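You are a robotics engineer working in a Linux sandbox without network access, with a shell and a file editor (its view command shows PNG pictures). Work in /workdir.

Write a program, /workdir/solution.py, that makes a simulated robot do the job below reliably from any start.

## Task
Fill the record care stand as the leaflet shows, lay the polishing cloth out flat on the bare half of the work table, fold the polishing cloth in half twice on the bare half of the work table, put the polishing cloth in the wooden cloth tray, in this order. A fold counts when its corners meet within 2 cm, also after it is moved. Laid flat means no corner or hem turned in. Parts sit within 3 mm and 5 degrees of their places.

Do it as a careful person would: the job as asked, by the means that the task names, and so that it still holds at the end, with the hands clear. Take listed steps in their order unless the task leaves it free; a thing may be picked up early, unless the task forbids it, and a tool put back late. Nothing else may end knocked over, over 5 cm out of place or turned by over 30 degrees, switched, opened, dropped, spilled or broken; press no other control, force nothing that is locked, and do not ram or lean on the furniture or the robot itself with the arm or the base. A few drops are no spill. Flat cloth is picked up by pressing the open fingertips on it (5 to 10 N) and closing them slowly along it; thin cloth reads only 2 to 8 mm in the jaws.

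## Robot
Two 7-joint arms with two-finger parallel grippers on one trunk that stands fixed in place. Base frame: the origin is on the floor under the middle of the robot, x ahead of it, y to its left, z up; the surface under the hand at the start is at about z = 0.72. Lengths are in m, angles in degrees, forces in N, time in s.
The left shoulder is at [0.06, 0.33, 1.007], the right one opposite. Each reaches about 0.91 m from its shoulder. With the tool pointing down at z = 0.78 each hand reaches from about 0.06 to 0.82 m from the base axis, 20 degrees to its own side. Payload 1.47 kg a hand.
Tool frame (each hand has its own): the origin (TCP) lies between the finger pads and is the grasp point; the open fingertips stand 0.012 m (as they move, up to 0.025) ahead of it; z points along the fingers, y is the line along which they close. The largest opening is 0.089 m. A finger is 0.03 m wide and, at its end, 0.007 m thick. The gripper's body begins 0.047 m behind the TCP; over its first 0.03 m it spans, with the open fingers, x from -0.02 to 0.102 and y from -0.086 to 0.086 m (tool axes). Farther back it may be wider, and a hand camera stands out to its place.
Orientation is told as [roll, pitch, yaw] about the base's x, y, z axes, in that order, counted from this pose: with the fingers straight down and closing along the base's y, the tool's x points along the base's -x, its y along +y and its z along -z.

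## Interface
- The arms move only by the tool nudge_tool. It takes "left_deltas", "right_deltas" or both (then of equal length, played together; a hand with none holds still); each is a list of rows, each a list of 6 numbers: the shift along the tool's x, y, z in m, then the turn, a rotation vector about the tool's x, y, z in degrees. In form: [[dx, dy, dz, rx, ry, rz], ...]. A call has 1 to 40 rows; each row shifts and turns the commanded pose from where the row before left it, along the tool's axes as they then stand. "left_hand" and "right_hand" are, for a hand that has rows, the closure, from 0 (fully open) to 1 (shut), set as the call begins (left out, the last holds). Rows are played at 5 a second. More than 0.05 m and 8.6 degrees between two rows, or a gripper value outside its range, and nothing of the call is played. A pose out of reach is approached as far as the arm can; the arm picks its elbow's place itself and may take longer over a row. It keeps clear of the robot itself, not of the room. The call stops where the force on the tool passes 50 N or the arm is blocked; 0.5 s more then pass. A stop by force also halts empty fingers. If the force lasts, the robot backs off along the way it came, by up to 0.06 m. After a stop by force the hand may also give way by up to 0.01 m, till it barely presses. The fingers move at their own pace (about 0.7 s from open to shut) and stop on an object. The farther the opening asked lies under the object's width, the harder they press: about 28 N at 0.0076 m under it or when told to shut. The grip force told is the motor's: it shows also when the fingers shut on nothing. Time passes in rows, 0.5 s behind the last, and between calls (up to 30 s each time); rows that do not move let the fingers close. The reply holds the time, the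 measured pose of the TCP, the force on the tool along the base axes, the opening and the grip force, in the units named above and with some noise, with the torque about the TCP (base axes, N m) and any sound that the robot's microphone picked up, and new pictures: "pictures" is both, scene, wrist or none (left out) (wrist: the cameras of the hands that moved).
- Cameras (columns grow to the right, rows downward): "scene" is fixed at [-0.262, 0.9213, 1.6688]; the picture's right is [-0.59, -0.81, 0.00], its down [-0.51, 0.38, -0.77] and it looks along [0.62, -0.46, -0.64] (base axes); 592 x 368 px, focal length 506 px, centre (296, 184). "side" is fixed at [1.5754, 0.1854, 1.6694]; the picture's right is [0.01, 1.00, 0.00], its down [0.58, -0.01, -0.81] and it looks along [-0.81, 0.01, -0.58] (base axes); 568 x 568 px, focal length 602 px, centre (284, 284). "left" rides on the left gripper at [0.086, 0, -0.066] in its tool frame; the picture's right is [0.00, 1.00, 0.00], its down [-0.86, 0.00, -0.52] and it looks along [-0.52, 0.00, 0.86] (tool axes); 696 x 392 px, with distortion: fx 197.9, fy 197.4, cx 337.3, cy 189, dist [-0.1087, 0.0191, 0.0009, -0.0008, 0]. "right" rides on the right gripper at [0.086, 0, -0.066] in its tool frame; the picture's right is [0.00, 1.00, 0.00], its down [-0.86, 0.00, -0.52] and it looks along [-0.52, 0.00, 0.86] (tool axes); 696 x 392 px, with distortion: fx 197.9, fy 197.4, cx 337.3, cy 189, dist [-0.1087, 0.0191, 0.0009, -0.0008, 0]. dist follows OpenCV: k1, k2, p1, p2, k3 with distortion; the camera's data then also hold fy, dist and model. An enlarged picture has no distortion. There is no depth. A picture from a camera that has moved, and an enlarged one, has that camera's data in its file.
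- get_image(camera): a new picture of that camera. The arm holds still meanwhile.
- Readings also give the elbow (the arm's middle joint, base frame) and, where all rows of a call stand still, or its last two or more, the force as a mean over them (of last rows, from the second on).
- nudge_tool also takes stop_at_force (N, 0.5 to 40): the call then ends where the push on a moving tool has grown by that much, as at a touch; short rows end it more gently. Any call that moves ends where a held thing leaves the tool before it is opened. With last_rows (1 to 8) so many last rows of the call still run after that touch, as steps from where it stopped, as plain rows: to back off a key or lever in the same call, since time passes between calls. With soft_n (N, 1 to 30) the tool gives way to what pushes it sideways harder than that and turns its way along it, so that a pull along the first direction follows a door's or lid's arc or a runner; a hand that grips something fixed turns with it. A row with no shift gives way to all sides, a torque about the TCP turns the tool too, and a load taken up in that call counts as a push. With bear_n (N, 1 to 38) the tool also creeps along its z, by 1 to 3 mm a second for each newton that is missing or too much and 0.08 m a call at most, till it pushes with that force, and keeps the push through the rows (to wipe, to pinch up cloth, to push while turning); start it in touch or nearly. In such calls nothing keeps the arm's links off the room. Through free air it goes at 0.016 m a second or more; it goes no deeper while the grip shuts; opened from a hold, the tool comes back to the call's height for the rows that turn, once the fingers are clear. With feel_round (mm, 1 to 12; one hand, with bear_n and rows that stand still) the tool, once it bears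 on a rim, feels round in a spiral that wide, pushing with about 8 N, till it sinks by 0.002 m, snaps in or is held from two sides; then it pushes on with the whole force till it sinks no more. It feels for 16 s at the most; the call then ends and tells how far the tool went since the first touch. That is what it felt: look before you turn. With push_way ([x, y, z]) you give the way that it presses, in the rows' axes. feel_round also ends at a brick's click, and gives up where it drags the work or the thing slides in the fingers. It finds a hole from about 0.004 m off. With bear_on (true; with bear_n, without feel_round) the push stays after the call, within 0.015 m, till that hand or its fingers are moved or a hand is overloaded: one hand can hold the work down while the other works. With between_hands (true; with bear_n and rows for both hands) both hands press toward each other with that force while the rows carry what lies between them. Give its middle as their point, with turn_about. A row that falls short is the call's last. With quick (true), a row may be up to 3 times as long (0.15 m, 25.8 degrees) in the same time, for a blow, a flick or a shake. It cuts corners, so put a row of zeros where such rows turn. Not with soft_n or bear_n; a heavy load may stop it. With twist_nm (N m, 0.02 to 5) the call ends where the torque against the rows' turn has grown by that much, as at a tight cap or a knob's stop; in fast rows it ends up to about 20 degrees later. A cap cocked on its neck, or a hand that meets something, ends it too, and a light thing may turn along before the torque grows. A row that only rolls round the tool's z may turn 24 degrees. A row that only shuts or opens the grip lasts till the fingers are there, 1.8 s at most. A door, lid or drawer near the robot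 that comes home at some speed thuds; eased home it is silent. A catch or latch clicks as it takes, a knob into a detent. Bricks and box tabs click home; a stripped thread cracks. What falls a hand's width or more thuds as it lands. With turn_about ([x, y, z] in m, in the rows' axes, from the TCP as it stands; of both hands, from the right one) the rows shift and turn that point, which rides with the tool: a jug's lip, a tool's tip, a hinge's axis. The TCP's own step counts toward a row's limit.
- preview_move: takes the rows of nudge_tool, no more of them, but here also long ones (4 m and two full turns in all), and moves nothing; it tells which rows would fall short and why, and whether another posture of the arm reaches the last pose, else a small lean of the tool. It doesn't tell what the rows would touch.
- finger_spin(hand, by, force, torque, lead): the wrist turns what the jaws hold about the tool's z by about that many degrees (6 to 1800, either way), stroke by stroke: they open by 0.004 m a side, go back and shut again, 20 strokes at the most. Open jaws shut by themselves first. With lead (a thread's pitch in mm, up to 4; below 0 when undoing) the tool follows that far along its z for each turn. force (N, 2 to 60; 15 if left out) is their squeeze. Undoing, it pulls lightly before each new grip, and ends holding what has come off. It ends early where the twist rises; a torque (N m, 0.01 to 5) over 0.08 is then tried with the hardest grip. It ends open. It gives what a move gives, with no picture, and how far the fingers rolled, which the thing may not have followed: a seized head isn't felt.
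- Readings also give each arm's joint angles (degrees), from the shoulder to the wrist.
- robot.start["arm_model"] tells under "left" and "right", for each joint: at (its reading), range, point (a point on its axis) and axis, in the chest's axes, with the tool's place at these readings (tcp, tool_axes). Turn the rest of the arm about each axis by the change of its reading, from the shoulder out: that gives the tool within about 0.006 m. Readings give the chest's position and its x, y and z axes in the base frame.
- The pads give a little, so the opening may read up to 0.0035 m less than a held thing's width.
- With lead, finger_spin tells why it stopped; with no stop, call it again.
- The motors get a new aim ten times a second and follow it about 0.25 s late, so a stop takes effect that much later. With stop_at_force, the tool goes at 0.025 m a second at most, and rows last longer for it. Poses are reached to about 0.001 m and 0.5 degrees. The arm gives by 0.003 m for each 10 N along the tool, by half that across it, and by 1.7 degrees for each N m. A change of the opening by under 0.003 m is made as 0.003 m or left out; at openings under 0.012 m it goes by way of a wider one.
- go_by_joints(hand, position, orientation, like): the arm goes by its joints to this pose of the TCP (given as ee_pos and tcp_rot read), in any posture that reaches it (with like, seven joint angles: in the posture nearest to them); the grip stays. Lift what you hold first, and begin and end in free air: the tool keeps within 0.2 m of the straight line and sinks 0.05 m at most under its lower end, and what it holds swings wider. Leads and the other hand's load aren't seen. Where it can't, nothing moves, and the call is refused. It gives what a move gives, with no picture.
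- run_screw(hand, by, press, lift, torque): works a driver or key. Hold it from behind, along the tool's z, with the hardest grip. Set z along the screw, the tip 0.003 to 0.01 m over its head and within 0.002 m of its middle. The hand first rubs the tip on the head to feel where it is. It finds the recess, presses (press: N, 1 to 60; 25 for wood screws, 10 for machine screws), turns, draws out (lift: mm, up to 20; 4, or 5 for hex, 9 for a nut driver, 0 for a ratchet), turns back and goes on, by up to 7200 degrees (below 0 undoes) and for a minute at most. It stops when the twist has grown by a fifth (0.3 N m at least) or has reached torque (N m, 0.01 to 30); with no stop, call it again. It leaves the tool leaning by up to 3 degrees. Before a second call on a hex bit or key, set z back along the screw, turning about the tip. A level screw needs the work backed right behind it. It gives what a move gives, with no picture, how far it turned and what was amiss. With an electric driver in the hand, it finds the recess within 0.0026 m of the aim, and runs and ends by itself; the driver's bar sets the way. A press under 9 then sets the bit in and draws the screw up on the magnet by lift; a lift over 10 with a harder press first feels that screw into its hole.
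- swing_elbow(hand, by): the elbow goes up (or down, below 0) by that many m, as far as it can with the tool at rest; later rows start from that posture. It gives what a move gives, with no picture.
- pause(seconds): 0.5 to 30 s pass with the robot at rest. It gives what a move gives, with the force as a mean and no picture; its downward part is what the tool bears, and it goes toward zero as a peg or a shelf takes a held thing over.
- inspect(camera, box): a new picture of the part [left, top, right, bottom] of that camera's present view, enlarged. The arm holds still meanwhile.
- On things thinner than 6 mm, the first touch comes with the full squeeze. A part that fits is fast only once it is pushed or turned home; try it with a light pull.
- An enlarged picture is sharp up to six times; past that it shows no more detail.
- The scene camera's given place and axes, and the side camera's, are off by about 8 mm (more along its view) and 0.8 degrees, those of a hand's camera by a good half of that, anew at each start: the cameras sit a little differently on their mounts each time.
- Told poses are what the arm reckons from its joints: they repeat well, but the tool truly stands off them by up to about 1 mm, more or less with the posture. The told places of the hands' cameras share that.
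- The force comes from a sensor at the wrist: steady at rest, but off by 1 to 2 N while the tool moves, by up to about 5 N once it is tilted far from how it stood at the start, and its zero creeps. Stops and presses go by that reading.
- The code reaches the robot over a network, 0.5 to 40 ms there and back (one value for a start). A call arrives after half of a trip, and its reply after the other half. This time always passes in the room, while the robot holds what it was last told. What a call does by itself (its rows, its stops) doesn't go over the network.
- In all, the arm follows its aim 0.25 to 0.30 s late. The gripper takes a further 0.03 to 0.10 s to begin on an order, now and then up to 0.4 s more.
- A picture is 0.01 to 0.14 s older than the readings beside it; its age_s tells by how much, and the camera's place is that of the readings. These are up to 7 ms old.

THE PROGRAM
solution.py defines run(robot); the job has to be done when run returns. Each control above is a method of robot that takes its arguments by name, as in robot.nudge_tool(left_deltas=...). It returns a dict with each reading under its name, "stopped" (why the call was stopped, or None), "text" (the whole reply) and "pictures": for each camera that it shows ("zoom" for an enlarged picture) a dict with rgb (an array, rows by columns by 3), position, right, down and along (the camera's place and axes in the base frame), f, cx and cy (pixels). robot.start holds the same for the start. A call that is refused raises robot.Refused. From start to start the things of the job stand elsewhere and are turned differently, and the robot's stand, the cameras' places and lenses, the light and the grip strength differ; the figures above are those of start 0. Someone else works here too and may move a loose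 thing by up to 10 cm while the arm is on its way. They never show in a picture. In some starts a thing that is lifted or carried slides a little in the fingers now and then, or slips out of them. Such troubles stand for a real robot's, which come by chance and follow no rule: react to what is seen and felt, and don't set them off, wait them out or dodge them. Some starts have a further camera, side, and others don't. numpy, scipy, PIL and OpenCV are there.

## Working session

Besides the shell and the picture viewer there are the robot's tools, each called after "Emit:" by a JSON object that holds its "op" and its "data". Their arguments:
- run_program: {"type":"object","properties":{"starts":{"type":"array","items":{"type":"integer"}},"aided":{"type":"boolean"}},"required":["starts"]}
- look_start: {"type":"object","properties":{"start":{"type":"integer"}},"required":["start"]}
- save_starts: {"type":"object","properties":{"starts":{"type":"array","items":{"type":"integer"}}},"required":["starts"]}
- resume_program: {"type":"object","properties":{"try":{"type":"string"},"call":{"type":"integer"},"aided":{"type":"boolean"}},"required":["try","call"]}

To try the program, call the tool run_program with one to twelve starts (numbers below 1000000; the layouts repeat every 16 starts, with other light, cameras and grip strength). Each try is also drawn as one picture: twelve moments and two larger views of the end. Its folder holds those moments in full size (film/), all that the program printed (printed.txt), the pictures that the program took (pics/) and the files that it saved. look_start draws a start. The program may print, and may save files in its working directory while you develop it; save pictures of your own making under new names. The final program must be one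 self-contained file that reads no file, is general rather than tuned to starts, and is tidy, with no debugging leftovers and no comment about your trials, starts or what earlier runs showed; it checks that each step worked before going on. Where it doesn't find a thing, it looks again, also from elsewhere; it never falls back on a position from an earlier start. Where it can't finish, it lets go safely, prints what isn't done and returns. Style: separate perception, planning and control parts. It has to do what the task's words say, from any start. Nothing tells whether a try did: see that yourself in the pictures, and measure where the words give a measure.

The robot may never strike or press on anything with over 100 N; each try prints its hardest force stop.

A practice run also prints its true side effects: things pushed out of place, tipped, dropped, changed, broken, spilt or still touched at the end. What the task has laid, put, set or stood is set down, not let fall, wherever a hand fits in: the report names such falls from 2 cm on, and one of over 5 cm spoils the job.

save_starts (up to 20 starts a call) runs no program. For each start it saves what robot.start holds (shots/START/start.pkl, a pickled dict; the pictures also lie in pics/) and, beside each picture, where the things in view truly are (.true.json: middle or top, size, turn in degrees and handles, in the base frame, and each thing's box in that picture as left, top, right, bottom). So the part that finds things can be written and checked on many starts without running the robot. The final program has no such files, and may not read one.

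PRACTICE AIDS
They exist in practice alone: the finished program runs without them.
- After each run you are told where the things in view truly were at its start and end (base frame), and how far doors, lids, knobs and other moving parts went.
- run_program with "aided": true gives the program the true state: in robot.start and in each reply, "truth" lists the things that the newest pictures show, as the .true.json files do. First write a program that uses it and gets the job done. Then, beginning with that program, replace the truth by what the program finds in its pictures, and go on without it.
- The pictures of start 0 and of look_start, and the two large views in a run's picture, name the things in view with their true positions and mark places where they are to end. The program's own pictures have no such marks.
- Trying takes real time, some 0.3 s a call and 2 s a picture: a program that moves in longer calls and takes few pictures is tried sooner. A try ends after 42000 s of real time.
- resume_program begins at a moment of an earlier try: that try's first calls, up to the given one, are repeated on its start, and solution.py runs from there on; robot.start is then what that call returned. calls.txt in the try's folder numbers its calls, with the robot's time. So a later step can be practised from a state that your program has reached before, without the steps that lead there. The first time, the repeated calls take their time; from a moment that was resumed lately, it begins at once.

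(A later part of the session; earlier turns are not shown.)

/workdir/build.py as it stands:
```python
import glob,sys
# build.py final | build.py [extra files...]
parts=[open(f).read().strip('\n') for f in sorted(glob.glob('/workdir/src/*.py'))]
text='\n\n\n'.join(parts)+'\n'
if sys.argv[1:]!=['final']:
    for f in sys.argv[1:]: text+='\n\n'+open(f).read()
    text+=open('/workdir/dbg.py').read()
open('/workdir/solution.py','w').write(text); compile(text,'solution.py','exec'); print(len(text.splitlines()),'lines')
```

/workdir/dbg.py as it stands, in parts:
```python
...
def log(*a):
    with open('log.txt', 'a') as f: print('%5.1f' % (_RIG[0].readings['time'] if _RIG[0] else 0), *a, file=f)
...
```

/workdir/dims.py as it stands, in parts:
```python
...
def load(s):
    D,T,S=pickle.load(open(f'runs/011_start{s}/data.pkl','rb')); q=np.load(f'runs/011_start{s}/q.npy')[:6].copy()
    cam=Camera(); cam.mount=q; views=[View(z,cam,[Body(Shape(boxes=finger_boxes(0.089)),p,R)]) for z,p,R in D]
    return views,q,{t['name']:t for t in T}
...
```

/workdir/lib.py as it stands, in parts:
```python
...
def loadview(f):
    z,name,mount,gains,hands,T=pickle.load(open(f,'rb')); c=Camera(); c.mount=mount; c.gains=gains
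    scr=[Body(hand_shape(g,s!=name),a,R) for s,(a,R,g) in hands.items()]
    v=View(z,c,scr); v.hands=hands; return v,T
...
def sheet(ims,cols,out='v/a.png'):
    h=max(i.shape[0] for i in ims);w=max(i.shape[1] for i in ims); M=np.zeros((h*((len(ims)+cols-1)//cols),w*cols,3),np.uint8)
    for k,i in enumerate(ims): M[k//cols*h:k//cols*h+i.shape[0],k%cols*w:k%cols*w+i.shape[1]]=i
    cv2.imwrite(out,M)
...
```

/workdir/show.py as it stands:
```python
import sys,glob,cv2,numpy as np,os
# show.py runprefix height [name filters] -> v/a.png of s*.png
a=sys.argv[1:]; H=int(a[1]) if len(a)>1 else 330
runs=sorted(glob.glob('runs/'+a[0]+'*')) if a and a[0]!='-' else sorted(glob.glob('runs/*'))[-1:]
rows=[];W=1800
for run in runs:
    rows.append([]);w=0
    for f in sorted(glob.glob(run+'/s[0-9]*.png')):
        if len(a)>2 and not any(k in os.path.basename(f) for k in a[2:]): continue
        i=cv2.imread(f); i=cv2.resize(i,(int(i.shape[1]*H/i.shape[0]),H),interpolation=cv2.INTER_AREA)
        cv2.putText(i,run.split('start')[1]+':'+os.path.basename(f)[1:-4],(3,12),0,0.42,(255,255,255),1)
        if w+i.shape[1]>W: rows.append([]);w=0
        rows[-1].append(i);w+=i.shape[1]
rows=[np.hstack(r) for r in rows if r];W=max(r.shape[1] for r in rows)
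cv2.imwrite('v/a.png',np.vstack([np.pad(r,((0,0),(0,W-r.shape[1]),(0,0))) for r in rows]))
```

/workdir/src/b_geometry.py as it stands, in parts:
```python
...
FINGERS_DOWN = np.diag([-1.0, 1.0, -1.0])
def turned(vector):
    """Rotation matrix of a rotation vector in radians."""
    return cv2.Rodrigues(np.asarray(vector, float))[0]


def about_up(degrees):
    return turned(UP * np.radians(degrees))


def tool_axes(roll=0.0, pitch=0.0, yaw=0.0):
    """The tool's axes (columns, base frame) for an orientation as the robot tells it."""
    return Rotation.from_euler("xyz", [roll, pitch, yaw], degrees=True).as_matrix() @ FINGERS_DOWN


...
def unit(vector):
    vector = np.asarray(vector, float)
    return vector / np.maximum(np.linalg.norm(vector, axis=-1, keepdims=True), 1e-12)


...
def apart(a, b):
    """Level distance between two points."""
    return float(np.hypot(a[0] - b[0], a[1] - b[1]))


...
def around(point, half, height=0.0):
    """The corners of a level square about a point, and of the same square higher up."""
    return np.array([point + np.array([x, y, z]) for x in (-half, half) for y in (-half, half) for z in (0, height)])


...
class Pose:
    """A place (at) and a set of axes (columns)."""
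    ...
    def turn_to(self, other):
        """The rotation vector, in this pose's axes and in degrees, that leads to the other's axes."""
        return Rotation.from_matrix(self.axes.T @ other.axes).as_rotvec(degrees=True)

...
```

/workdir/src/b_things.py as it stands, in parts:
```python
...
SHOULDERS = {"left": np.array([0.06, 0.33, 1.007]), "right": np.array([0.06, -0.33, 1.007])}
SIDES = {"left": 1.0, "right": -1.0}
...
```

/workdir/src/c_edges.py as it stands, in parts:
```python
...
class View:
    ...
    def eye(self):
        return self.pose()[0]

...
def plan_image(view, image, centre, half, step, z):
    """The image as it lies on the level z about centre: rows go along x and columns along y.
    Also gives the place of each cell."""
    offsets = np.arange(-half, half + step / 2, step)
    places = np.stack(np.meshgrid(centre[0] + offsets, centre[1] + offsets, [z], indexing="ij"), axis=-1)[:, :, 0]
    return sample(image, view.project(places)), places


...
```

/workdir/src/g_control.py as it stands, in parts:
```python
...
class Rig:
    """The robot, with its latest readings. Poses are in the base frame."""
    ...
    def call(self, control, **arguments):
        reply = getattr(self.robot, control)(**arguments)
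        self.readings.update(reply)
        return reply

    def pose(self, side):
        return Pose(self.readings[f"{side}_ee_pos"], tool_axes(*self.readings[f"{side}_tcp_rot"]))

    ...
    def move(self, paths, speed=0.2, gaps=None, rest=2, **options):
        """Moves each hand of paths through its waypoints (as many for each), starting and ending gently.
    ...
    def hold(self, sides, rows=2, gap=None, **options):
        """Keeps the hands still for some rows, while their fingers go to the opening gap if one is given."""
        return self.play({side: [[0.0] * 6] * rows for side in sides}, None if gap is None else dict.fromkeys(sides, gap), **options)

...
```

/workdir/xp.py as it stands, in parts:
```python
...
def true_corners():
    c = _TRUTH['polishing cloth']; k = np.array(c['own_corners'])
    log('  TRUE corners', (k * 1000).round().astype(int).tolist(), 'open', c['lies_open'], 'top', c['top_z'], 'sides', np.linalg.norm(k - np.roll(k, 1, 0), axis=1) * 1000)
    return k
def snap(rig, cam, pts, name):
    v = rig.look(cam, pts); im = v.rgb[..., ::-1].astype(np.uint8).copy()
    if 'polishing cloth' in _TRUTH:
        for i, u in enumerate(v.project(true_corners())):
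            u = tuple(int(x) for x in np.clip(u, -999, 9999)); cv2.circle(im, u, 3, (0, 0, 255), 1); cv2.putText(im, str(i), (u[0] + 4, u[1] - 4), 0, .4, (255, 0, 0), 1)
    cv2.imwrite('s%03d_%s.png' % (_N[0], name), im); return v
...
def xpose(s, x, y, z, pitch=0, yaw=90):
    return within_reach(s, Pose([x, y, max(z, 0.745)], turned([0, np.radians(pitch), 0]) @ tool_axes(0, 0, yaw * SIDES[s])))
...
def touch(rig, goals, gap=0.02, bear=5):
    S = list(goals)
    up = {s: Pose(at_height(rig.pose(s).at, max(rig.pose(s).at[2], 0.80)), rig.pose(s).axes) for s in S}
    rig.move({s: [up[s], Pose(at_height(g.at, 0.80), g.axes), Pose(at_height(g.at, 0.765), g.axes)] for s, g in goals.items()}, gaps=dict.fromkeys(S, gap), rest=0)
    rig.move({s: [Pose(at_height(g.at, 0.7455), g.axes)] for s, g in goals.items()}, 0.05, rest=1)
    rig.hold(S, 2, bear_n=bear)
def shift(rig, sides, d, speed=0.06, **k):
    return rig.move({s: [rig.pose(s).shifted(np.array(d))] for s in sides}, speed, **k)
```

```bash
cd /workdir && cat > kin.py <<'E'
exec(open('/workdir/lib.py').read())
from scipy.optimize import least_squares
S=pickle.load(open('/workdir/shots/9/start.pkl','rb')); CH=np.array([0,0,1.007])
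def fk(side,q):
    m=S['arm_model'][side]; R=np.eye(3); t=np.zeros(3); pts=[]
    for a0,p,ax,a in zip(m['at'],m['point'],m['axis'],q):
        p=np.array(p); pts.append(R@p+t+CH); Q=turned(unit(ax)*np.radians(a-a0)); t=t+R@(p-Q@p); R=R@Q
    return Pose(R@np.array(m['tcp'])+t+CH,R@np.array(m['tool_axes']).T),np.array(pts)
def ik(side,goal,q0):
    def res(q):
        p,_=fk(side,q); return np.r_[(p.at-goal.at)*1000,p.turn_to(goal)*3,0.002*(q-q0),0.02*q[2]]
    r=least_squares(res,np.array(q0,float)); return r.x,np.abs(r.fun[:6]).max()
def side_axes(side,theta,phi,flip=False):
    s=SIDES[side]; return about_up(s*phi)@turned([np.radians(-s*theta),0,0])@tool_axes(0,0,180*flip)
if __name__=='__main__':
  print(fk('left',S['left_joint angles'])[0].at,S['left_ee_pos'])
  for side,pts in (('left',[(0.31,0.35),(0.31,0.21),(0.46,0.21),(0.46,0.3),(0.31,0.1)]),('right',[(0.31,0.06),(0.31,-0.1),(0.46,-0.1),(0.46,0.1)])):
    for x,y in pts:
      for phi in (0,20,40):
        out=[]
        for dx,z in ((0,0.735),(0.1,1.02),(0.18,0.88)):
            g=Pose([x+dx,y,z],side_axes(side,42,phi))
            q,e=ik(side,g,[0,0,0,90,0,90,-135] if not out else q); out.append('%s e%.0f'%(q.round().astype(int),e))
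            if len(out)==1: w=fk(side,q)[1][5]
        print(side[0],x,y,phi,*out,'wr %.2f'%apart(w,SHOULDERS[side]))
E
python kin.py
```

```text
[0.45 0.44 1.1 ] [0.446, 0.4439, 1.0956]
l 0.31 0.35 0 [ -29   12    0  155   50   50 -255] e0 [ -28  -14    0  128   36   89 -216] e0 [ -21   11    0  124   42   69 -225] e0 wr 0.26
l 0.31 0.35 20 [ -49 -170    0  239   46  125 -186] e0 [ -40 -241    0  267   80  141 -129] e0 [ -30 -221    0  268   55  126 -153] e0 wr 0.19
l 0.31 0.35 40 [ -48 -150    0  229   43  103 -180] e0 [ -41 -238    0  255   73  136 -115] e0 [ -29 -212    0  256   47  116 -139] e0 wr 0.13
l 0.31 0.21 0 [   2    8    0  162   81   43 -255] e0 [  -5  -22    0  138   44   75 -201] e0 [  -2    6    0  132   52   58 -217] e0 wr 0.23
l 0.31 0.21 20 [  92  -70 -100  170   67  -28 -247] e0 [ 181 -121   -3  131   80 -138 -254] e0 [ 180 -140    0  120   53 -128 -294] e0 wr 0.18
l 0.31 0.21 40 [   9 -123    0  226   35   49 -148] e0 [   8  -44    0  158   43   41 -159] e0 [  11   -7    0  149   83   25 -203] e0 wr 0.08
l 0.46 0.21 0 [   0   24    0  135   69   46 -240] e0 [  -3    6    0  108   44   74 -199] e0 [  -2   30    0   97   48   64 -208] e0 wr 0.36
l 0.46 0.21 20 [ 116  -46 -114  148   45    0 -215] e0 [   2   -3   -2  121   49   57 -187] e0 [   1   22    0  111   59   47 -201] e0 wr 0.30
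l 0.46 0.21 40 [   0 -174    0  249   31   77 -139] e0 [  -4 -242    0  272   37  117 -117] e0 [  -1 -226    0  281   32   95 -130] e0 wr 0.23
l 0.46 0.3 0 [ -13   25    0  133   57   51 -241] e0 [ -14    9    0  103   41   82 -206] e0 [ -12   33    0   93   44   71 -212] e0 wr 0.37
l 0.46 0.3 20 [ 100  -46 -118  148   13   11 -199] e0 [ -11   -1   -2  118   47   66 -194] e0 [ -10   24    0  108   54   54 -205] e0 wr 0.29
l 0.46 0.3 40 [ 164 -170   -2  134   42 -115 -306] e0 [ 171 -113    0   99   48 -129 -286] e0 [ 170 -125    0   86   38 -112 -305] e0 wr 0.37
l 0.31 0.1 0 [  14 -165    0  240   40   92 -160] e0 [   4 -241    0  266   62  131 -125] e0 [   5 -222    0  272   48  116 -147] e0 wr 0.18
l 0.31 0.1 20 [  25 -149    0  235   31   65 -140] e0 [   8 -238    0  256   48  128 -110] e0 [   9 -214    0  261   37  106 -131] e0 wr 0.14
l 0.31 0.1 40 [  38 -140   -1  234   10   45 -106] e0 [  19 -237    0  249   26  128  -98] e0 [  17 -207    0  253   21   96 -113] e0 wr 0.12
r 0.31 0.06 0 [  43 -183    0  257   30   77 -136] e0 [  30 -244    0  276   40  117 -121] e0 [  27 -228    0  283   37  100 -138] e0 wr 0.27
r 0.31 0.06 20 [  51 -176   -1  253   13   63 -110] e0 [  37 -240    0  268   23  113 -106] e0 [  32 -221    0  274   24   91 -119] e0 wr 0.25
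r 0.31 0.06 40 [  60 -176   -1  253   -8   61  -78] e0 [  47 -239    0  265    2  112  -91] e0 [  39 -217    0  270    7   86  -99] e0 wr 0.24
r 0.31 -0.1 0 [  14 -165    0  240   40   92 -160] e0 [   4 -241    0  266   62  131 -125] e0 [   5 -222    0  272   48  116 -147] e0 wr 0.18
r 0.31 -0.1 20 [  25 -149    0  235   31   65 -140] e0 [   8 -238    0  256   48  128 -110] e0 [   9 -214    0  261   37  106 -131] e0 wr 0.14
r 0.31 -0.1 40 [  38 -140   -1  234   10   45 -106] e0 [  19 -237    0  249   26  128  -98] e0 [  17 -207    0  253   21   97 -113] e0 wr 0.12
r 0.46 -0.1 0 [  17   26    0  132   81   40 -236] e0 [  10    7    0  108   47   65 -191] e0 [  10   31    0   96   52   57 -202] e0 wr 0.37
r 0.46 -0.1 20 [  22   23    0  137  109   31 -241] e0 [  15   -1    0  120   50   46 -177] e0 [  14   24    0  108   62   39 -194] e0 wr 0.35
r 0.46 -0.1 40 [ 13  35   1 149 -33 -46 -95] e0 [  22   -6    0  129   46   26 -155] e0 [  20   21    0  115   74   20 -186] e0 wr 0.26
r 0.46 0.1 0 [  41   37    0  113   91   30 -221] e0 [  32   21    0   93   47   52 -174] e0 [  28   44    0   78   52   49 -184] e0 wr 0.46
r 0.46 0.1 20 [ 30  44   2 120 -53 -30 -73] e0 [  30   43   -1   51 -147  -56   38] e0 [ 34  75 -51  27 -93 -64  24] e4 wr 0.41
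r 0.46 0.1 40 [ 44  41   1 129  -5 -32 -90] e0 [  41   12    0  111   22   16 -118] e0 [  38   36    1   97   51    9 -150] e0 wr 0.37
```

```bash
cd /workdir && cat >> xp.py <<'E'
def sidepose(s, q, theta=42, psi=0):
    axes = turned([np.radians(-SIDES[s] * theta), 0, 0]) @ tool_axes(0, 0, -SIDES[s] * psi)
    return Pose(np.array(q) - 0.024 * axes[:, 2], axes)
def side_posture(rig, s, pose):
    rpy = Rotation.from_matrix(pose.axes @ FINGERS_DOWN).as_euler('xyz', degrees=True)
    rig.call('go_by_joints', hand=s, position=[float(x) for x in pose.at], orientation=[float(x) for x in rpy], like=[0, 5, 0, 135, 50, 60, 130])
    log(rig.readings[s + '_joint angles'])
E
cat > e1.py <<'E'
def run(robot):
    rig = Rig(robot); k = true_corners(); edge = 0.38
    touch(rig, {'left': xpose('left', 0.45, 0.04, 0, yaw=0)}, 0.085, 4)
    shift(rig, ['left'], [-0.026, 0, 0], 0.04, bear_n=4)
    shift(rig, ['left'], [0, 0, 0.12], 0.15)
    k = true_corners()
    ys = {'left': k[0][1] - 0.022, 'right': k[1][1] + 0.022}
    for s in SIDES: side_posture(rig, s, sidepose(s, [edge, ys[s] + SIDES[s] * 0.03, 0.86]))
    def both(*pts): return {s: [sidepose(s, [x, ys[s] + SIDES[s] * o, z], th, ps) for x, o, z, th, ps in pts] for s in SIDES}
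    g = edge - 0.018
    rig.move(both((g, 0.03, 0.78, 42, 0), (g, 0.015, 0.725, 42, 0), (g, 0.0, 0.722, 42, 0)), 0.1, gaps=dict.fromkeys(SIDES, 0.075))
    snap(rig, 'left', None, 'open'); snap(rig, 'scene', around(np.array([edge, 0.04, 0.70]), 0.1, 0.05), 'open')
    rig.hold(SIDES, 4, 0.0)
    snap(rig, 'left', None, 'shut'); snap(rig, 'right', None, 'shut')
    rig.move(both((g, 0, 0.80, 45, 40), (g + 0.01, 0, 0.885, 50, 90), (g + 0.07, 0, 0.86, 45, 130), (g + 0.13, 0, 0.80, 35, 170)), 0.12)
    snap(rig, 'left', None, 'over'); snap(rig, 'side', around(np.array([edge + 0.1, 0.04, 0.72]), 0.15, 0.1), 'over')
    k = true_corners(); far = {'left': k[3] + [0.004, 0.016, 0], 'right': k[2]}
    def at(dx, o, z, th): return {s: [sidepose(s, [far[s][0] + dx, far[s][1] + SIDES[s] * o, z], th, 180)] for s in SIDES}
    rig.move(at(-0.008, -0.022, 0.732, 28), 0.06)
    snap(rig, 'left', None, 'down')
    rig.hold(SIDES, 3, 0.013)
    rig.move(at(-0.008, 0.0, 0.742, 28), 0.05, rest=0); rig.move(at(-0.008, 0.01, 0.84, 28), 0.12)
    snap(rig, 'side', around(np.array([edge + 0.1, 0.04, 0.72]), 0.13, 0.02), 'end')
E
python build.py xp.py e1.py
```

```text
1300 lines
```

Emit:
{"op": "resume_program", "data": {"try": "017_start9", "call": 106, "aided": true}}

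```text
start 9: the program ran to its end; ended at 239 s after 22 calls; force stops 1, the hardest at 50 N; side effects: none; picture: runs/020_start9/film.png
truly, at the start (base frame, m): record wash bottle middle [0.53, 0.465, 0.8], turned -90.0 degrees; stylus fluid vial middle [0.45, 0.285, 0.78], turned -90.0 degrees; record weight middle [0.525, 0.38, 0.766], turned -90.0 degrees; single adaptor middle [0.448, 0.346, 0.754], turned -90.0 degrees; velvet record brush middle [0.447, 0.446, 0.763], turned -86.0 degrees; bubble level middle [0.52, 0.295, 0.757], turned -90.0 degrees; polishing cloth middle [0.554, 0.084, 0.742], its own corners [[0.574, 0.063, 0.721], [0.636, 0.018, 0.725], [0.55, 0.124, 0.721], [0.448, 0.106, 0.721]], 21% lying open; bare half of the work table top [0.65, 0.31, 0.72], turned -90.0 degrees; tray top [0.507, -0.275, 0.725], turned -88.0 degrees; cream care board middle [0.565, 0.38, 0.734], turned -90.0 degrees; record care stand middle [0.65, 0.38, 0.76], turned -90.0 degrees
truly, at the end (base frame, m): record wash bottle middle [0.53, 0.465, 0.8], turned -90.0 degrees; stylus fluid vial middle [0.45, 0.285, 0.78], turned -90.0 degrees; record weight middle [0.525, 0.38, 0.766], turned -90.0 degrees; single adaptor middle [0.448, 0.346, 0.754], turned -90.0 degrees; velvet record brush middle [0.447, 0.446, 0.763], turned -86.0 degrees; bubble level middle [0.52, 0.295, 0.757], turned -90.0 degrees; polishing cloth middle [0.532, 0.04, 0.721], its own corners [[0.374, 0.197, 0.721], [0.385, -0.116, 0.731], [0.695, -0.112, 0.721], [0.683, 0.184, 0.731]], 98% lying open; bare half of the work table top [0.65, 0.31, 0.72], turned -90.0 degrees; tray top [0.507, -0.275, 0.725], turned -88.0 degrees; leaflet middle [0.866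, 0.215, 0.853], turned -89.0 degrees; record care stand middle [0.65, 0.38, 0.76], turned -90.0 degrees; cream care board middle [0.565, 0.38, 0.734], turned -90.0 degrees; badge press plunger middle [0.92, -0.19, 0.857], slid to -0.0 (shut 0.0, open 0.031); badge die slide middle [0.909, -0.19, 0.742], slid to 0.0 (shut 0.0, open 0.1); wooden cloth tray middle [0.507, -0.275, 0.731], turned -88.0 degrees; pin badge middle [0.748, -0.36, 0.727], turned -97.0 degrees
truly, parts that move: badge die slide slides from 0 (shut) to 100 (open) mm: 0 at the start, 0 to 0 on the way, 0 at the end; badge press plunger slides from 0 (shut) to 31 (open) mm: -0 at the start, -0 to -0 on the way, -0 at the end
```

```bash
cd /workdir && cat > lg.sh <<'E'
#!/bin/bash
# lg.sh run -> compact log
grep -v " look " $(ls -d runs/$1*| head -1)/log.txt | awk '{k=$0; sub(/^ *[0-9.]+/,"",k); if (k!=p) print; p=k}' | sed -e "s/'left_hand': [0-9.]*, //; s/, 'like': [^}]*//; s/'position.*}//" -e 's/  */ /g' | cut -c1-${2:-190}
E
chmod +x lg.sh; ./lg.sh 020; python show.py - 290
```

```text
196.7 TRUE corners [[376, 197, 721], [386, -115, 732], [697, -113, 721], [682, 180, 732]] open 0.98 top 0.732 sides [306.7 312.4 311.2 293.6]
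199.1 #1 nudge 9 {'left_hand': 0.04} l [449.8 40.2 764.6] [-0.1 0.2 -0.1] gap 84.6 g0 F[-0.7 0.5 0.1] 
200.7 #2 nudge 5 l [450.1 40.3 746. ] [-0.1 0.1 0. ] gap 84.6 g0 F[-0.5 0.3 -0.1] 
201.7 #3 nudge 2 {'bear_n': 4} l [450.1 40.2 742.9] [-0.1 0.1 0. ] gap 84.6 g0 F[-0.3 0.3 -0.2] 
203.8 #4 nudge 8 {'bear_n': 4} l [425.8 39.4 734.7] [-0.1 -0.1 -0.1] gap 85.4 g1 F[0.7 0.4 4.3] 
206.2 #5 nudge 9 l [423.7 39.8 852.2] [-0.1 -0.2 -0.1] gap 84.6 g0 F[-0.4 0.4 -0.4] 
206.2 TRUE corners [[374, 197, 721], [385, -116, 731], [695, -112, 721], [680, 180, 732]] open 0.98 top 0.732 sides [306.7 313.4 310.2 292.6]
212.3 #6 go_by 0 {'hand': 'left', l [379.9 221.2 878.3] [-41.9 -0.1 0. ] gap 84.6 g0 F[-0.6 0. -0.2] 
212.3 [-15.3, -14.2, 10.7, 153.1, 53.9, 59.8, 138.5]
217.3 #7 go_by 0 {'hand': 'right', r [ 380.5 -139.7 878.4] [42.2 -0.3 -0.1] gap 0.0 g23 F[-0.4 0.2 0.3] 
217.3 [-3.5, -13.5, 15.4, 153.2, 64.0, 51.3, 144.3]
219.8 #8 nudge 12 {'right_hand': 0.16} l [361.4 203.5 744.5] [-42.1 0. 0.1] gap 75.7 g0 F[-0.4 -0.9 2. ] r [ 361. -123.5 744.7] [41.4 0. 0. ] gap 76.4 g1 F[-0.1 -0.7 3. ] STOP stopped in row
219.8 TRUE corners [[374, 197, 721], [385, -116, 731], [695, -112, 721], [680, 180, 732]] open 0.98 top 0.732 sides [306.7 313.4 310.2 292.6]
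222.3 #11 nudge 4 {'right_hand': 1.0} l [361.3 203.9 744.3] [-41.9 0.2 0.2] gap 0.0 g23 F[-0.5 0.2 -0.1] r [ 360.6 -124. 744.9] [41.4 0.1 0. ] gap 0.0 g23 F[-0.2 0.4 0.5] 
222.3 TRUE corners [[374, 197, 721], [385, -116, 731], [695, -112, 721], [680, 180, 732]] open 0.98 top 0.732 sides [306.7 313.4 310.2 292.6]
228.4 #14 nudge 27 l [491.9 189.1 820.1] [ 34.7 -5.9 -171.6] gap 0.0 g23 F[-0.2 0.2 -0.1] r [ 491.9 -107.6 818.7] [-35. -5.9 171.8] gap 0.0 g22 F[-0.2 0.5 0.4] 
228.4 TRUE corners [[374, 197, 721], [385, -116, 731], [695, -112, 721], [680, 180, 732]] open 0.98 top 0.732 sides [306.7 313.4 310.2 292.6]
233.6 #17 nudge 22 l [676.4 185.5 753.8] [ 27.9 0. 180. ] gap 0.0 g23 F[-0.6 0. 0.1] r [ 687.6 -102.1 754.1] [-27.6 0.2 179.9] gap 0.0 g22 F[-0.3 0.2 0.1] 
233.6 TRUE corners [[374, 197, 721], [385, -116, 731], [695, -112, 721], [682, 183, 732]] open 0.98 top 0.732 sides [308.5 313.4 310.2 295.5]
235.0 #19 nudge 3 {'right_hand': 0.85} l [676.4 185.5 753.8] [ 27.9 0. 180. ] gap 12.9 g0 F[-0.5 0.2 0. ] r [ 687.5 -102.1 754. ] [-27.6 0.2 179.9] gap 12.9 g0 F[-0.6 0.6 0.3] 
236.6 #20 nudge 5 l [675.5 207. 763.1] [ 27.9 0. -180. ] gap 12.9 g0 F[-0.1 0.2 -0.3] r [ 687. -123.7 763.4] [-28.3 -0.2 179.9] gap 12.9 g0 F[-0.1 0.5 0. ] 
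239.0 #21 nudge 9 l [676.1 217.9 861.4] [ 27.9 0. 180. ] gap 12.9 g0 F[-0.7 0.6 -0.7] r [ 686.8 -132.5 860.7] [ -27.6 0.2 -179.6] gap 12.9 g0 F[-0.2 0.4 0. ] 
239.0 TRUE corners [[374, 197, 721], [385, -116, 731], [695, -112, 721], [683, 184, 731]] open 0.98 top 0.731 sides [309.4 313.4 310.2 296.4]
239.0 done real 171
```

View /workdir/v/a.png

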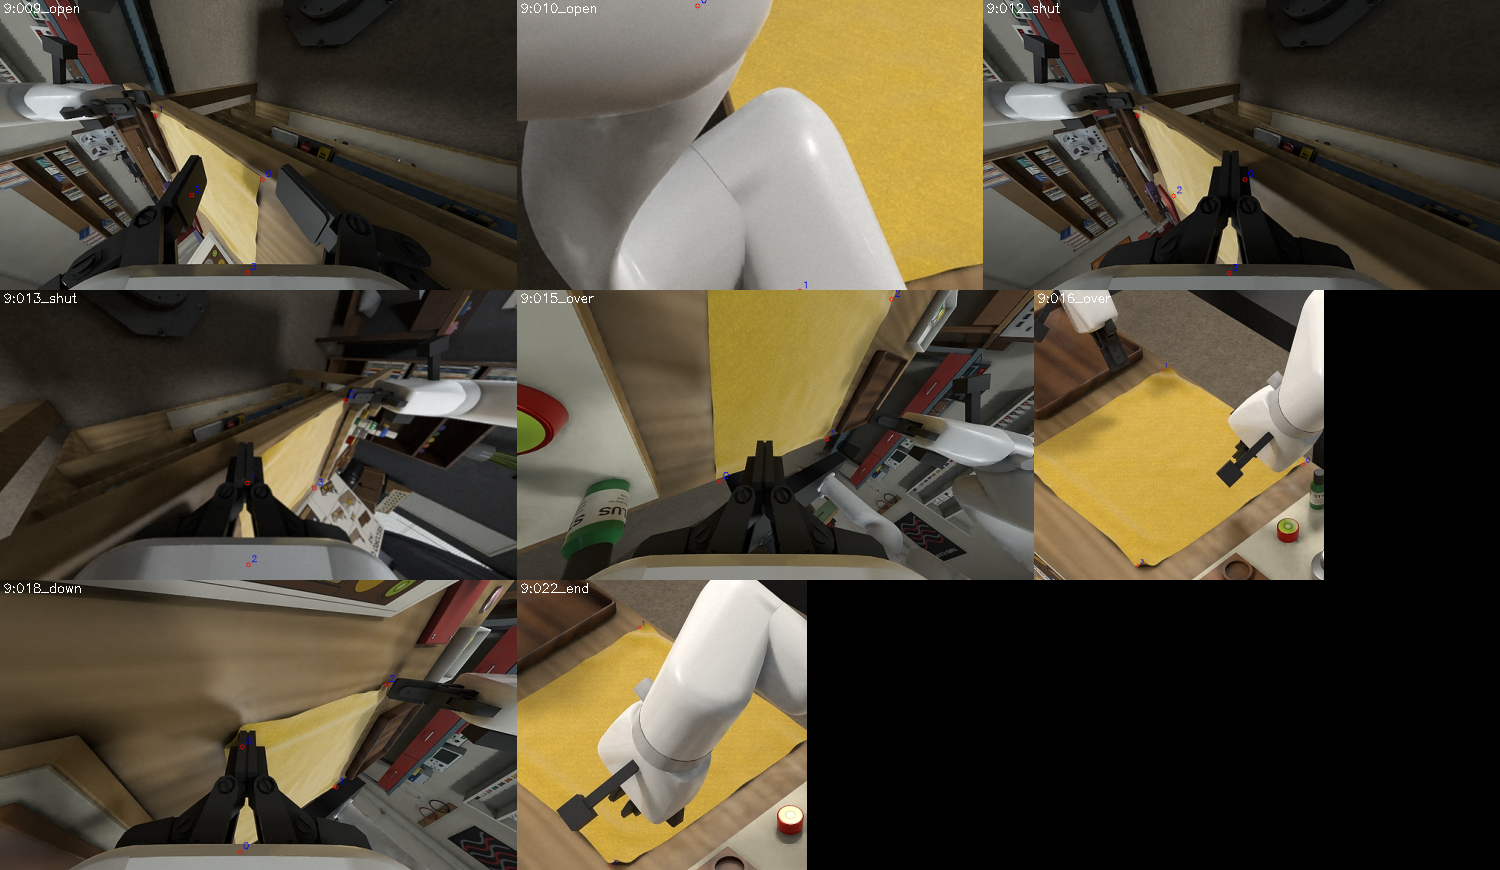

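```bash
cd /workdir && python - <<'E'
exec(open('/workdir/lib.py').read())
ims=[]
for s in (1,13,8,4):
    fs=sorted(glob.glob(f'runs/013_start{s}/v*.pkl')); last,_=loadview(fs[-1])
    for f in fs[:1]:
        v,T=loadview(f); v.camera=last.camera
        b=T['cream care board']['centre']; e=b[0]-.185
        im,pl=plan_image(v,v.rgb,(e,b[1]-0.2),0.22,0.001,0.72); im=np.clip(im[::-1,::-1,::-1],0,255).astype(np.uint8).copy()
        prof=cv2.GaussianBlur(im.astype(np.float32),(0,0),1)[:,150:350,2].mean(axis=1); d=np.diff(prof); r=200+np.argmin(d[200:280]); print(s,'edge - e',(220-r-0.5),prof[r-12:r+25:3].round())
        cv2.line(im,(0,220),(30,220),(0,0,255),1); ims.append(im)
sheet(ims,4)
E
```

```text
1 edge - e -6.5 [106. 104. 101.  98.  79.  49.  47.  42.  44.  43.  32.  23.  23.]
13 edge - e 19.5 [0. 0. 0. 0. 0. 0. 0. 0. 0. 0. 0. 0. 0.]
8 edge - e -9.5 [52. 50. 46. 42. 34. 19. 12. 10.  9.  8.  6.  5.  4.]
4 edge - e -8.5 [34. 31. 27. 23. 16.  8.  6.  4.  2.  0.  0.  0.  0.]
```

View /workdir/v/a.png

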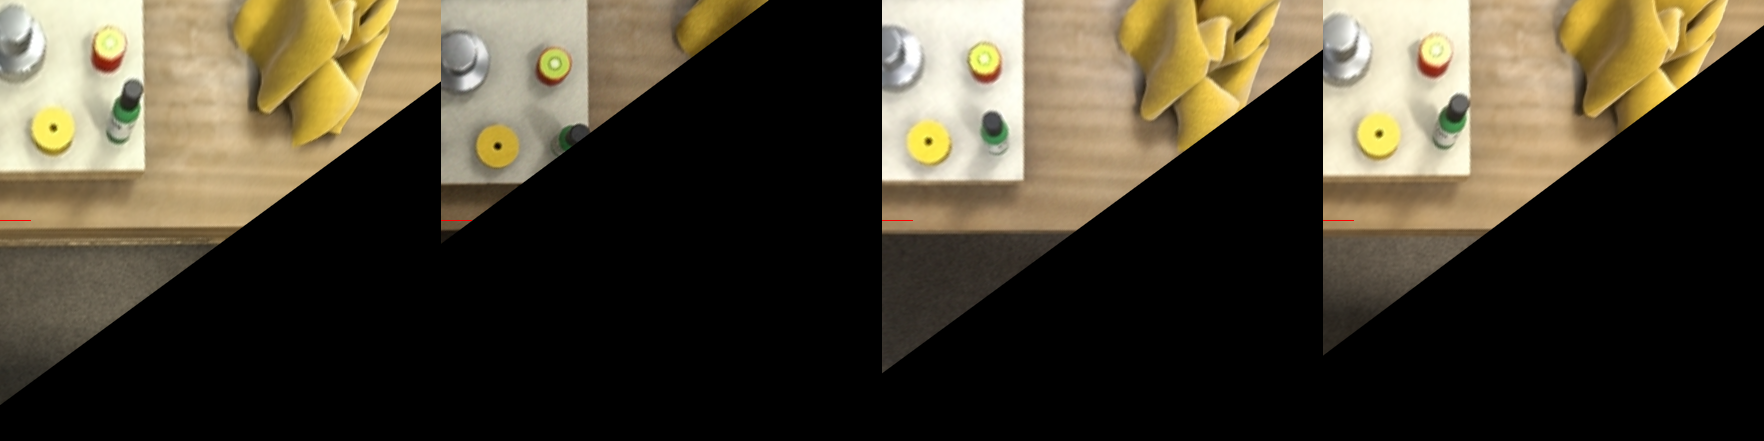

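```bash
cd /workdir
sed -i 's/at_height(g.at, 0.7455), g.axes)\] for s, g in goals.items()}, 0.05/at_height(g.at, 0.7212 + fingertip_reach(gap)), g.axes)] for s, g in goals.items()}, 0.05/' xp.py
python - <<'E'
p='/workdir/e1.py'; s=open(p).read()
s=s.replace("edge = 0.38","edge = 0.37").replace("[-0.026, 0, 0]","[-0.033, 0, 0]")
s=s.replace("""    rig.move(both((g, 0.03, 0.78, 42, 0), (g, 0.015, 0.725, 42, 0), (g, 0.0, 0.722, 42, 0)), 0.1, gaps=dict.fromkeys(SIDES, 0.075))
    snap(rig, 'left', None, 'open'); snap(rig, 'scene', around(np.array([edge, 0.04, 0.70]), 0.1, 0.05), 'open')
""","""    rig.move(both((g, 0.025, 0.765, 42, 0)), 0.1, gaps=dict.fromkeys(SIDES, 0.075))
    if rig.move(both((g, 0.015, 0.725, 42, 0), (g, 0.0, 0.722, 42, 0)), 0.1, stop_at_force=4): return
    snap(rig, 'left', None, 'open'); snap(rig, 'right', None, 'open')
""")
s=s.replace("    k = true_corners(); far =","    k = true_corners()\n    if k[2][0] > 0.62: return\n    far =")
open(p,'w').write(s)
E
python build.py xp.py e1.py
```

```text
1303 lines
```

Emit:
{"op": "resume_program", "data": {"try": "017_start9", "call": 106, "aided": true}}

```text
start 9: the program ran to its end; ended at 245 s after 23 calls; force stops 0; side effects: none; picture: runs/021_start9/film.png
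truly, at the start (base frame, m): record wash bottle middle [0.53, 0.465, 0.8], turned -90.0 degrees; stylus fluid vial middle [0.45, 0.285, 0.78], turned -90.0 degrees; record weight middle [0.525, 0.38, 0.766], turned -90.0 degrees; single adaptor middle [0.448, 0.346, 0.754], turned -90.0 degrees; velvet record brush middle [0.447, 0.446, 0.763], turned -86.0 degrees; bubble level middle [0.52, 0.295, 0.757], turned -90.0 degrees; polishing cloth middle [0.554, 0.084, 0.742], its own corners [[0.574, 0.063, 0.721], [0.636, 0.018, 0.725], [0.55, 0.124, 0.721], [0.448, 0.106, 0.721]], 21% lying open; bare half of the work table top [0.65, 0.31, 0.72], turned -90.0 degrees; tray top [0.507, -0.275, 0.725], turned -88.0 degrees; cream care board middle [0.565, 0.38, 0.734], turned -90.0 degrees; record care stand middle [0.65, 0.38, 0.76], turned -90.0 degrees
truly, at the end (base frame, m): record wash bottle middle [0.53, 0.465, 0.8], turned -90.0 degrees; stylus fluid vial middle [0.45, 0.285, 0.78], turned -90.0 degrees; record weight middle [0.525, 0.38, 0.766], turned -90.0 degrees; single adaptor middle [0.448, 0.346, 0.754], turned -90.0 degrees; velvet record brush middle [0.447, 0.446, 0.763], turned -86.0 degrees; bubble level middle [0.52, 0.295, 0.757], turned -90.0 degrees; polishing cloth middle [0.497, 0.044, 0.724], its own corners [[0.533, 0.184, 0.733], [0.543, -0.1, 0.731], [0.571, -0.106, 0.721], [0.539, 0.19, 0.728]], 40% lying open; bare half of the work table top [0.65, 0.31, 0.72], turned -90.0 degrees; tray top [0.507, -0.275, 0.725], turned -88.0 degrees; cream care board middle [0.565, 0.38, 0.734], turned -90.0 degrees; wooden cloth tray middle [0.507, -0.275, 0.731], turned -88.0 degrees; record care stand middle [0.65, 0.38, 0.76], turned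 -90.0 degrees; pin badge middle [0.748, -0.36, 0.727], turned -97.0 degrees; leaflet middle [0.866, 0.215, 0.853], turned -89.0 degrees; badge tray middle [0.72, -0.41, 0.732], turned -90.0 degrees; pin badge middle [0.747, -0.41, 0.727], turned -96.0 degrees
truly, parts that move: badge die slide slides from 0 (shut) to 100 (open) mm: 0 at the start, 0 to 0 on the way, 0 at the end
```

```bash
cd /workdir && ./lg.sh 021; python show.py - 290
```

```text
196.7 TRUE corners [[376, 197, 721], [386, -115, 732], [697, -113, 721], [682, 180, 732]] open 0.98 top 0.732 sides [306.7 312.4 311.2 293.6]
199.1 #1 nudge 9 {'left_hand': 0.04} l [449.8 40.2 764.6] [-0.1 0.2 -0.1] gap 84.6 g0 F[-0.7 0.5 0.1] 
200.9 #2 nudge 6 l [449.8 39.9 735.2] [-0.1 0.1 0. ] gap 84.6 g0 F[-0.5 0.5 0.2] 
201.9 #3 nudge 2 {'bear_n': 4} l [450.3 39.7 734.8] [0. 0.1 0. ] gap 85.0 g2 F[-1.4 0.1 4.1] 
204.3 #4 nudge 9 {'bear_n': 4} l [419.3 40. 734.9] [ 0. -0.2 0. ] gap 85.0 g1 F[0.4 0.6 4.6] 
206.7 #5 nudge 9 l [416.7 39.8 852.4] [-0.1 0. 0. ] gap 84.6 g0 F[-0.7 0.2 -0.2] 
206.7 TRUE corners [[356, 197, 705], [353, -115, 723], [667, -112, 721], [653, 179, 732]] open 0.95 top 0.732 sides [298.8 312.5 314. 291.5]
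212.8 #6 go_by 0 {'hand': 'left', l [369.7 221. 878. ] [-42. 0.1 0.2] gap 84.6 g0 F[-0.7 0. -0.2] 
212.8 [-14.5, -16.1, 9.7, 155.0, 53.9, 60.1, 138.6]
217.7 #7 go_by 0 {'hand': 'right', r [ 370.2 -139.1 877.8] [42. 0. -0.2] gap 0.0 g23 F[-0.4 0.6 0.5] 
217.7 [4.9, -15.2, 7.8, 155.3, 63.0, 49.7, 145.7]
220.1 #8 nudge 9 {'right_hand': 0.16} l [351.4 215.7 782.9] [-42. 0. 0.1] gap 74.9 g0 F[-0.4 0.6 0. ] r [ 352.6 -134.2 783. ] [42. 0. 0.] gap 75.3 g0 F[-0.5 0.4 0.6] 
223.3 #9 nudge 7 {'stop_at_force': 4} l [352.6 191.6 740.2] [-42. 0. 0.1] gap 74.9 g0 F[-0.4 0.2 -0.1] r [ 351.4 -108.6 739.9] [42. 0. 0.] gap 75.3 g0 F[-0.3 0.5 0.4] 
223.3 TRUE corners [[356, 197, 705], [353, -115, 723], [667, -112, 721], [653, 179, 732]] open 0.95 top 0.732 sides [298.8 312.5 314. 291.5]
225.8 #12 nudge 4 {'right_hand': 1.0} l [352.5 191.5 740.2] [-42. 0. 0.] gap 10.9 g28 F[-0.6 0.3 -0.1] r [ 351.3 -108.8 740. ] [42.1 0. 0. ] gap 1.6 g27 F[-0.6 0.5 0.4] 
225.8 TRUE corners [[352, 178, 719], [351, -103, 733], [664, -114, 721], [653, 180, 732]] open 0.96 top 0.736 sides [301.3 281.4 313.4 294.4]
231.9 #15 nudge 27 l [482.7 188.3 820.2] [ 34.4 -5.7 -171.8] gap 10.5 g28 F[-0.6 0.1 -0.4] r [ 481.9 -106.6 819.4] [-34.4 -5.7 171.8] gap 1.2 g28 F[-0.2 0.7 0.4] 
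231.9 TRUE corners [[479, 169, 801], [482, -101, 812], [562, -106, 721], [534, 184, 732]] open 0.41 top 0.821 sides [ 89.5 270.2 121.3 291.6]
235.2 #18 nudge 13 l [530.5 189.3 753.3] [ 28.4 0.1 179.8] gap 10.5 g28 F[-0.7 0.3 -0.2] r [554.4 -94.7 753.4] [-28.4 0.1 180. ] gap 1.2 g28 F[-0.7 0.3 0.4] 
235.2 TRUE corners [[526, 173, 732], [554, -90, 745], [570, -106, 725], [541, 186, 725]] open 0.4 top 0.752 sides [ 21. 264.8 30.2 293.4]
241.3 #20 nudge 3 {'right_hand': 0.85} l [530.4 189.2 753.1] [ 28.4 0.1 179.8] gap 11.7 g0 F[-0.6 0.4 0. ] r [554.4 -94.7 753.4] [-28. 0. 180.] gap 13.3 g0 F[-0.3 0.3 0.6] 
242.9 #21 nudge 5 l [529.3 211.7 762.6] [ 28. 0.2 -179.7] gap 11.7 g0 F[-0.3 0.4 -0.6] r [ 554. -117.3 763.1] [-28. -0.1 180. ] gap 13.3 g0 F[-0.2 0.1 0. ] 
245.3 #22 nudge 9 l [530.3 220.6 861.2] [ 27.8 -0.2 179.8] gap 11.7 g0 F[-0.2 0.2 -0.5] r [ 554. -127.6 862. ] [-28. 0. 180.] gap 13.3 g0 F[-0.1 0.4 0.4] 
245.3 TRUE corners [[533, 184, 733], [543, -100, 731], [571, -106, 721], [539, 190, 728]] open 0.4 top 0.752 sides [ 9.8 284.2 30.3 297.8]
245.3 done real 334
```

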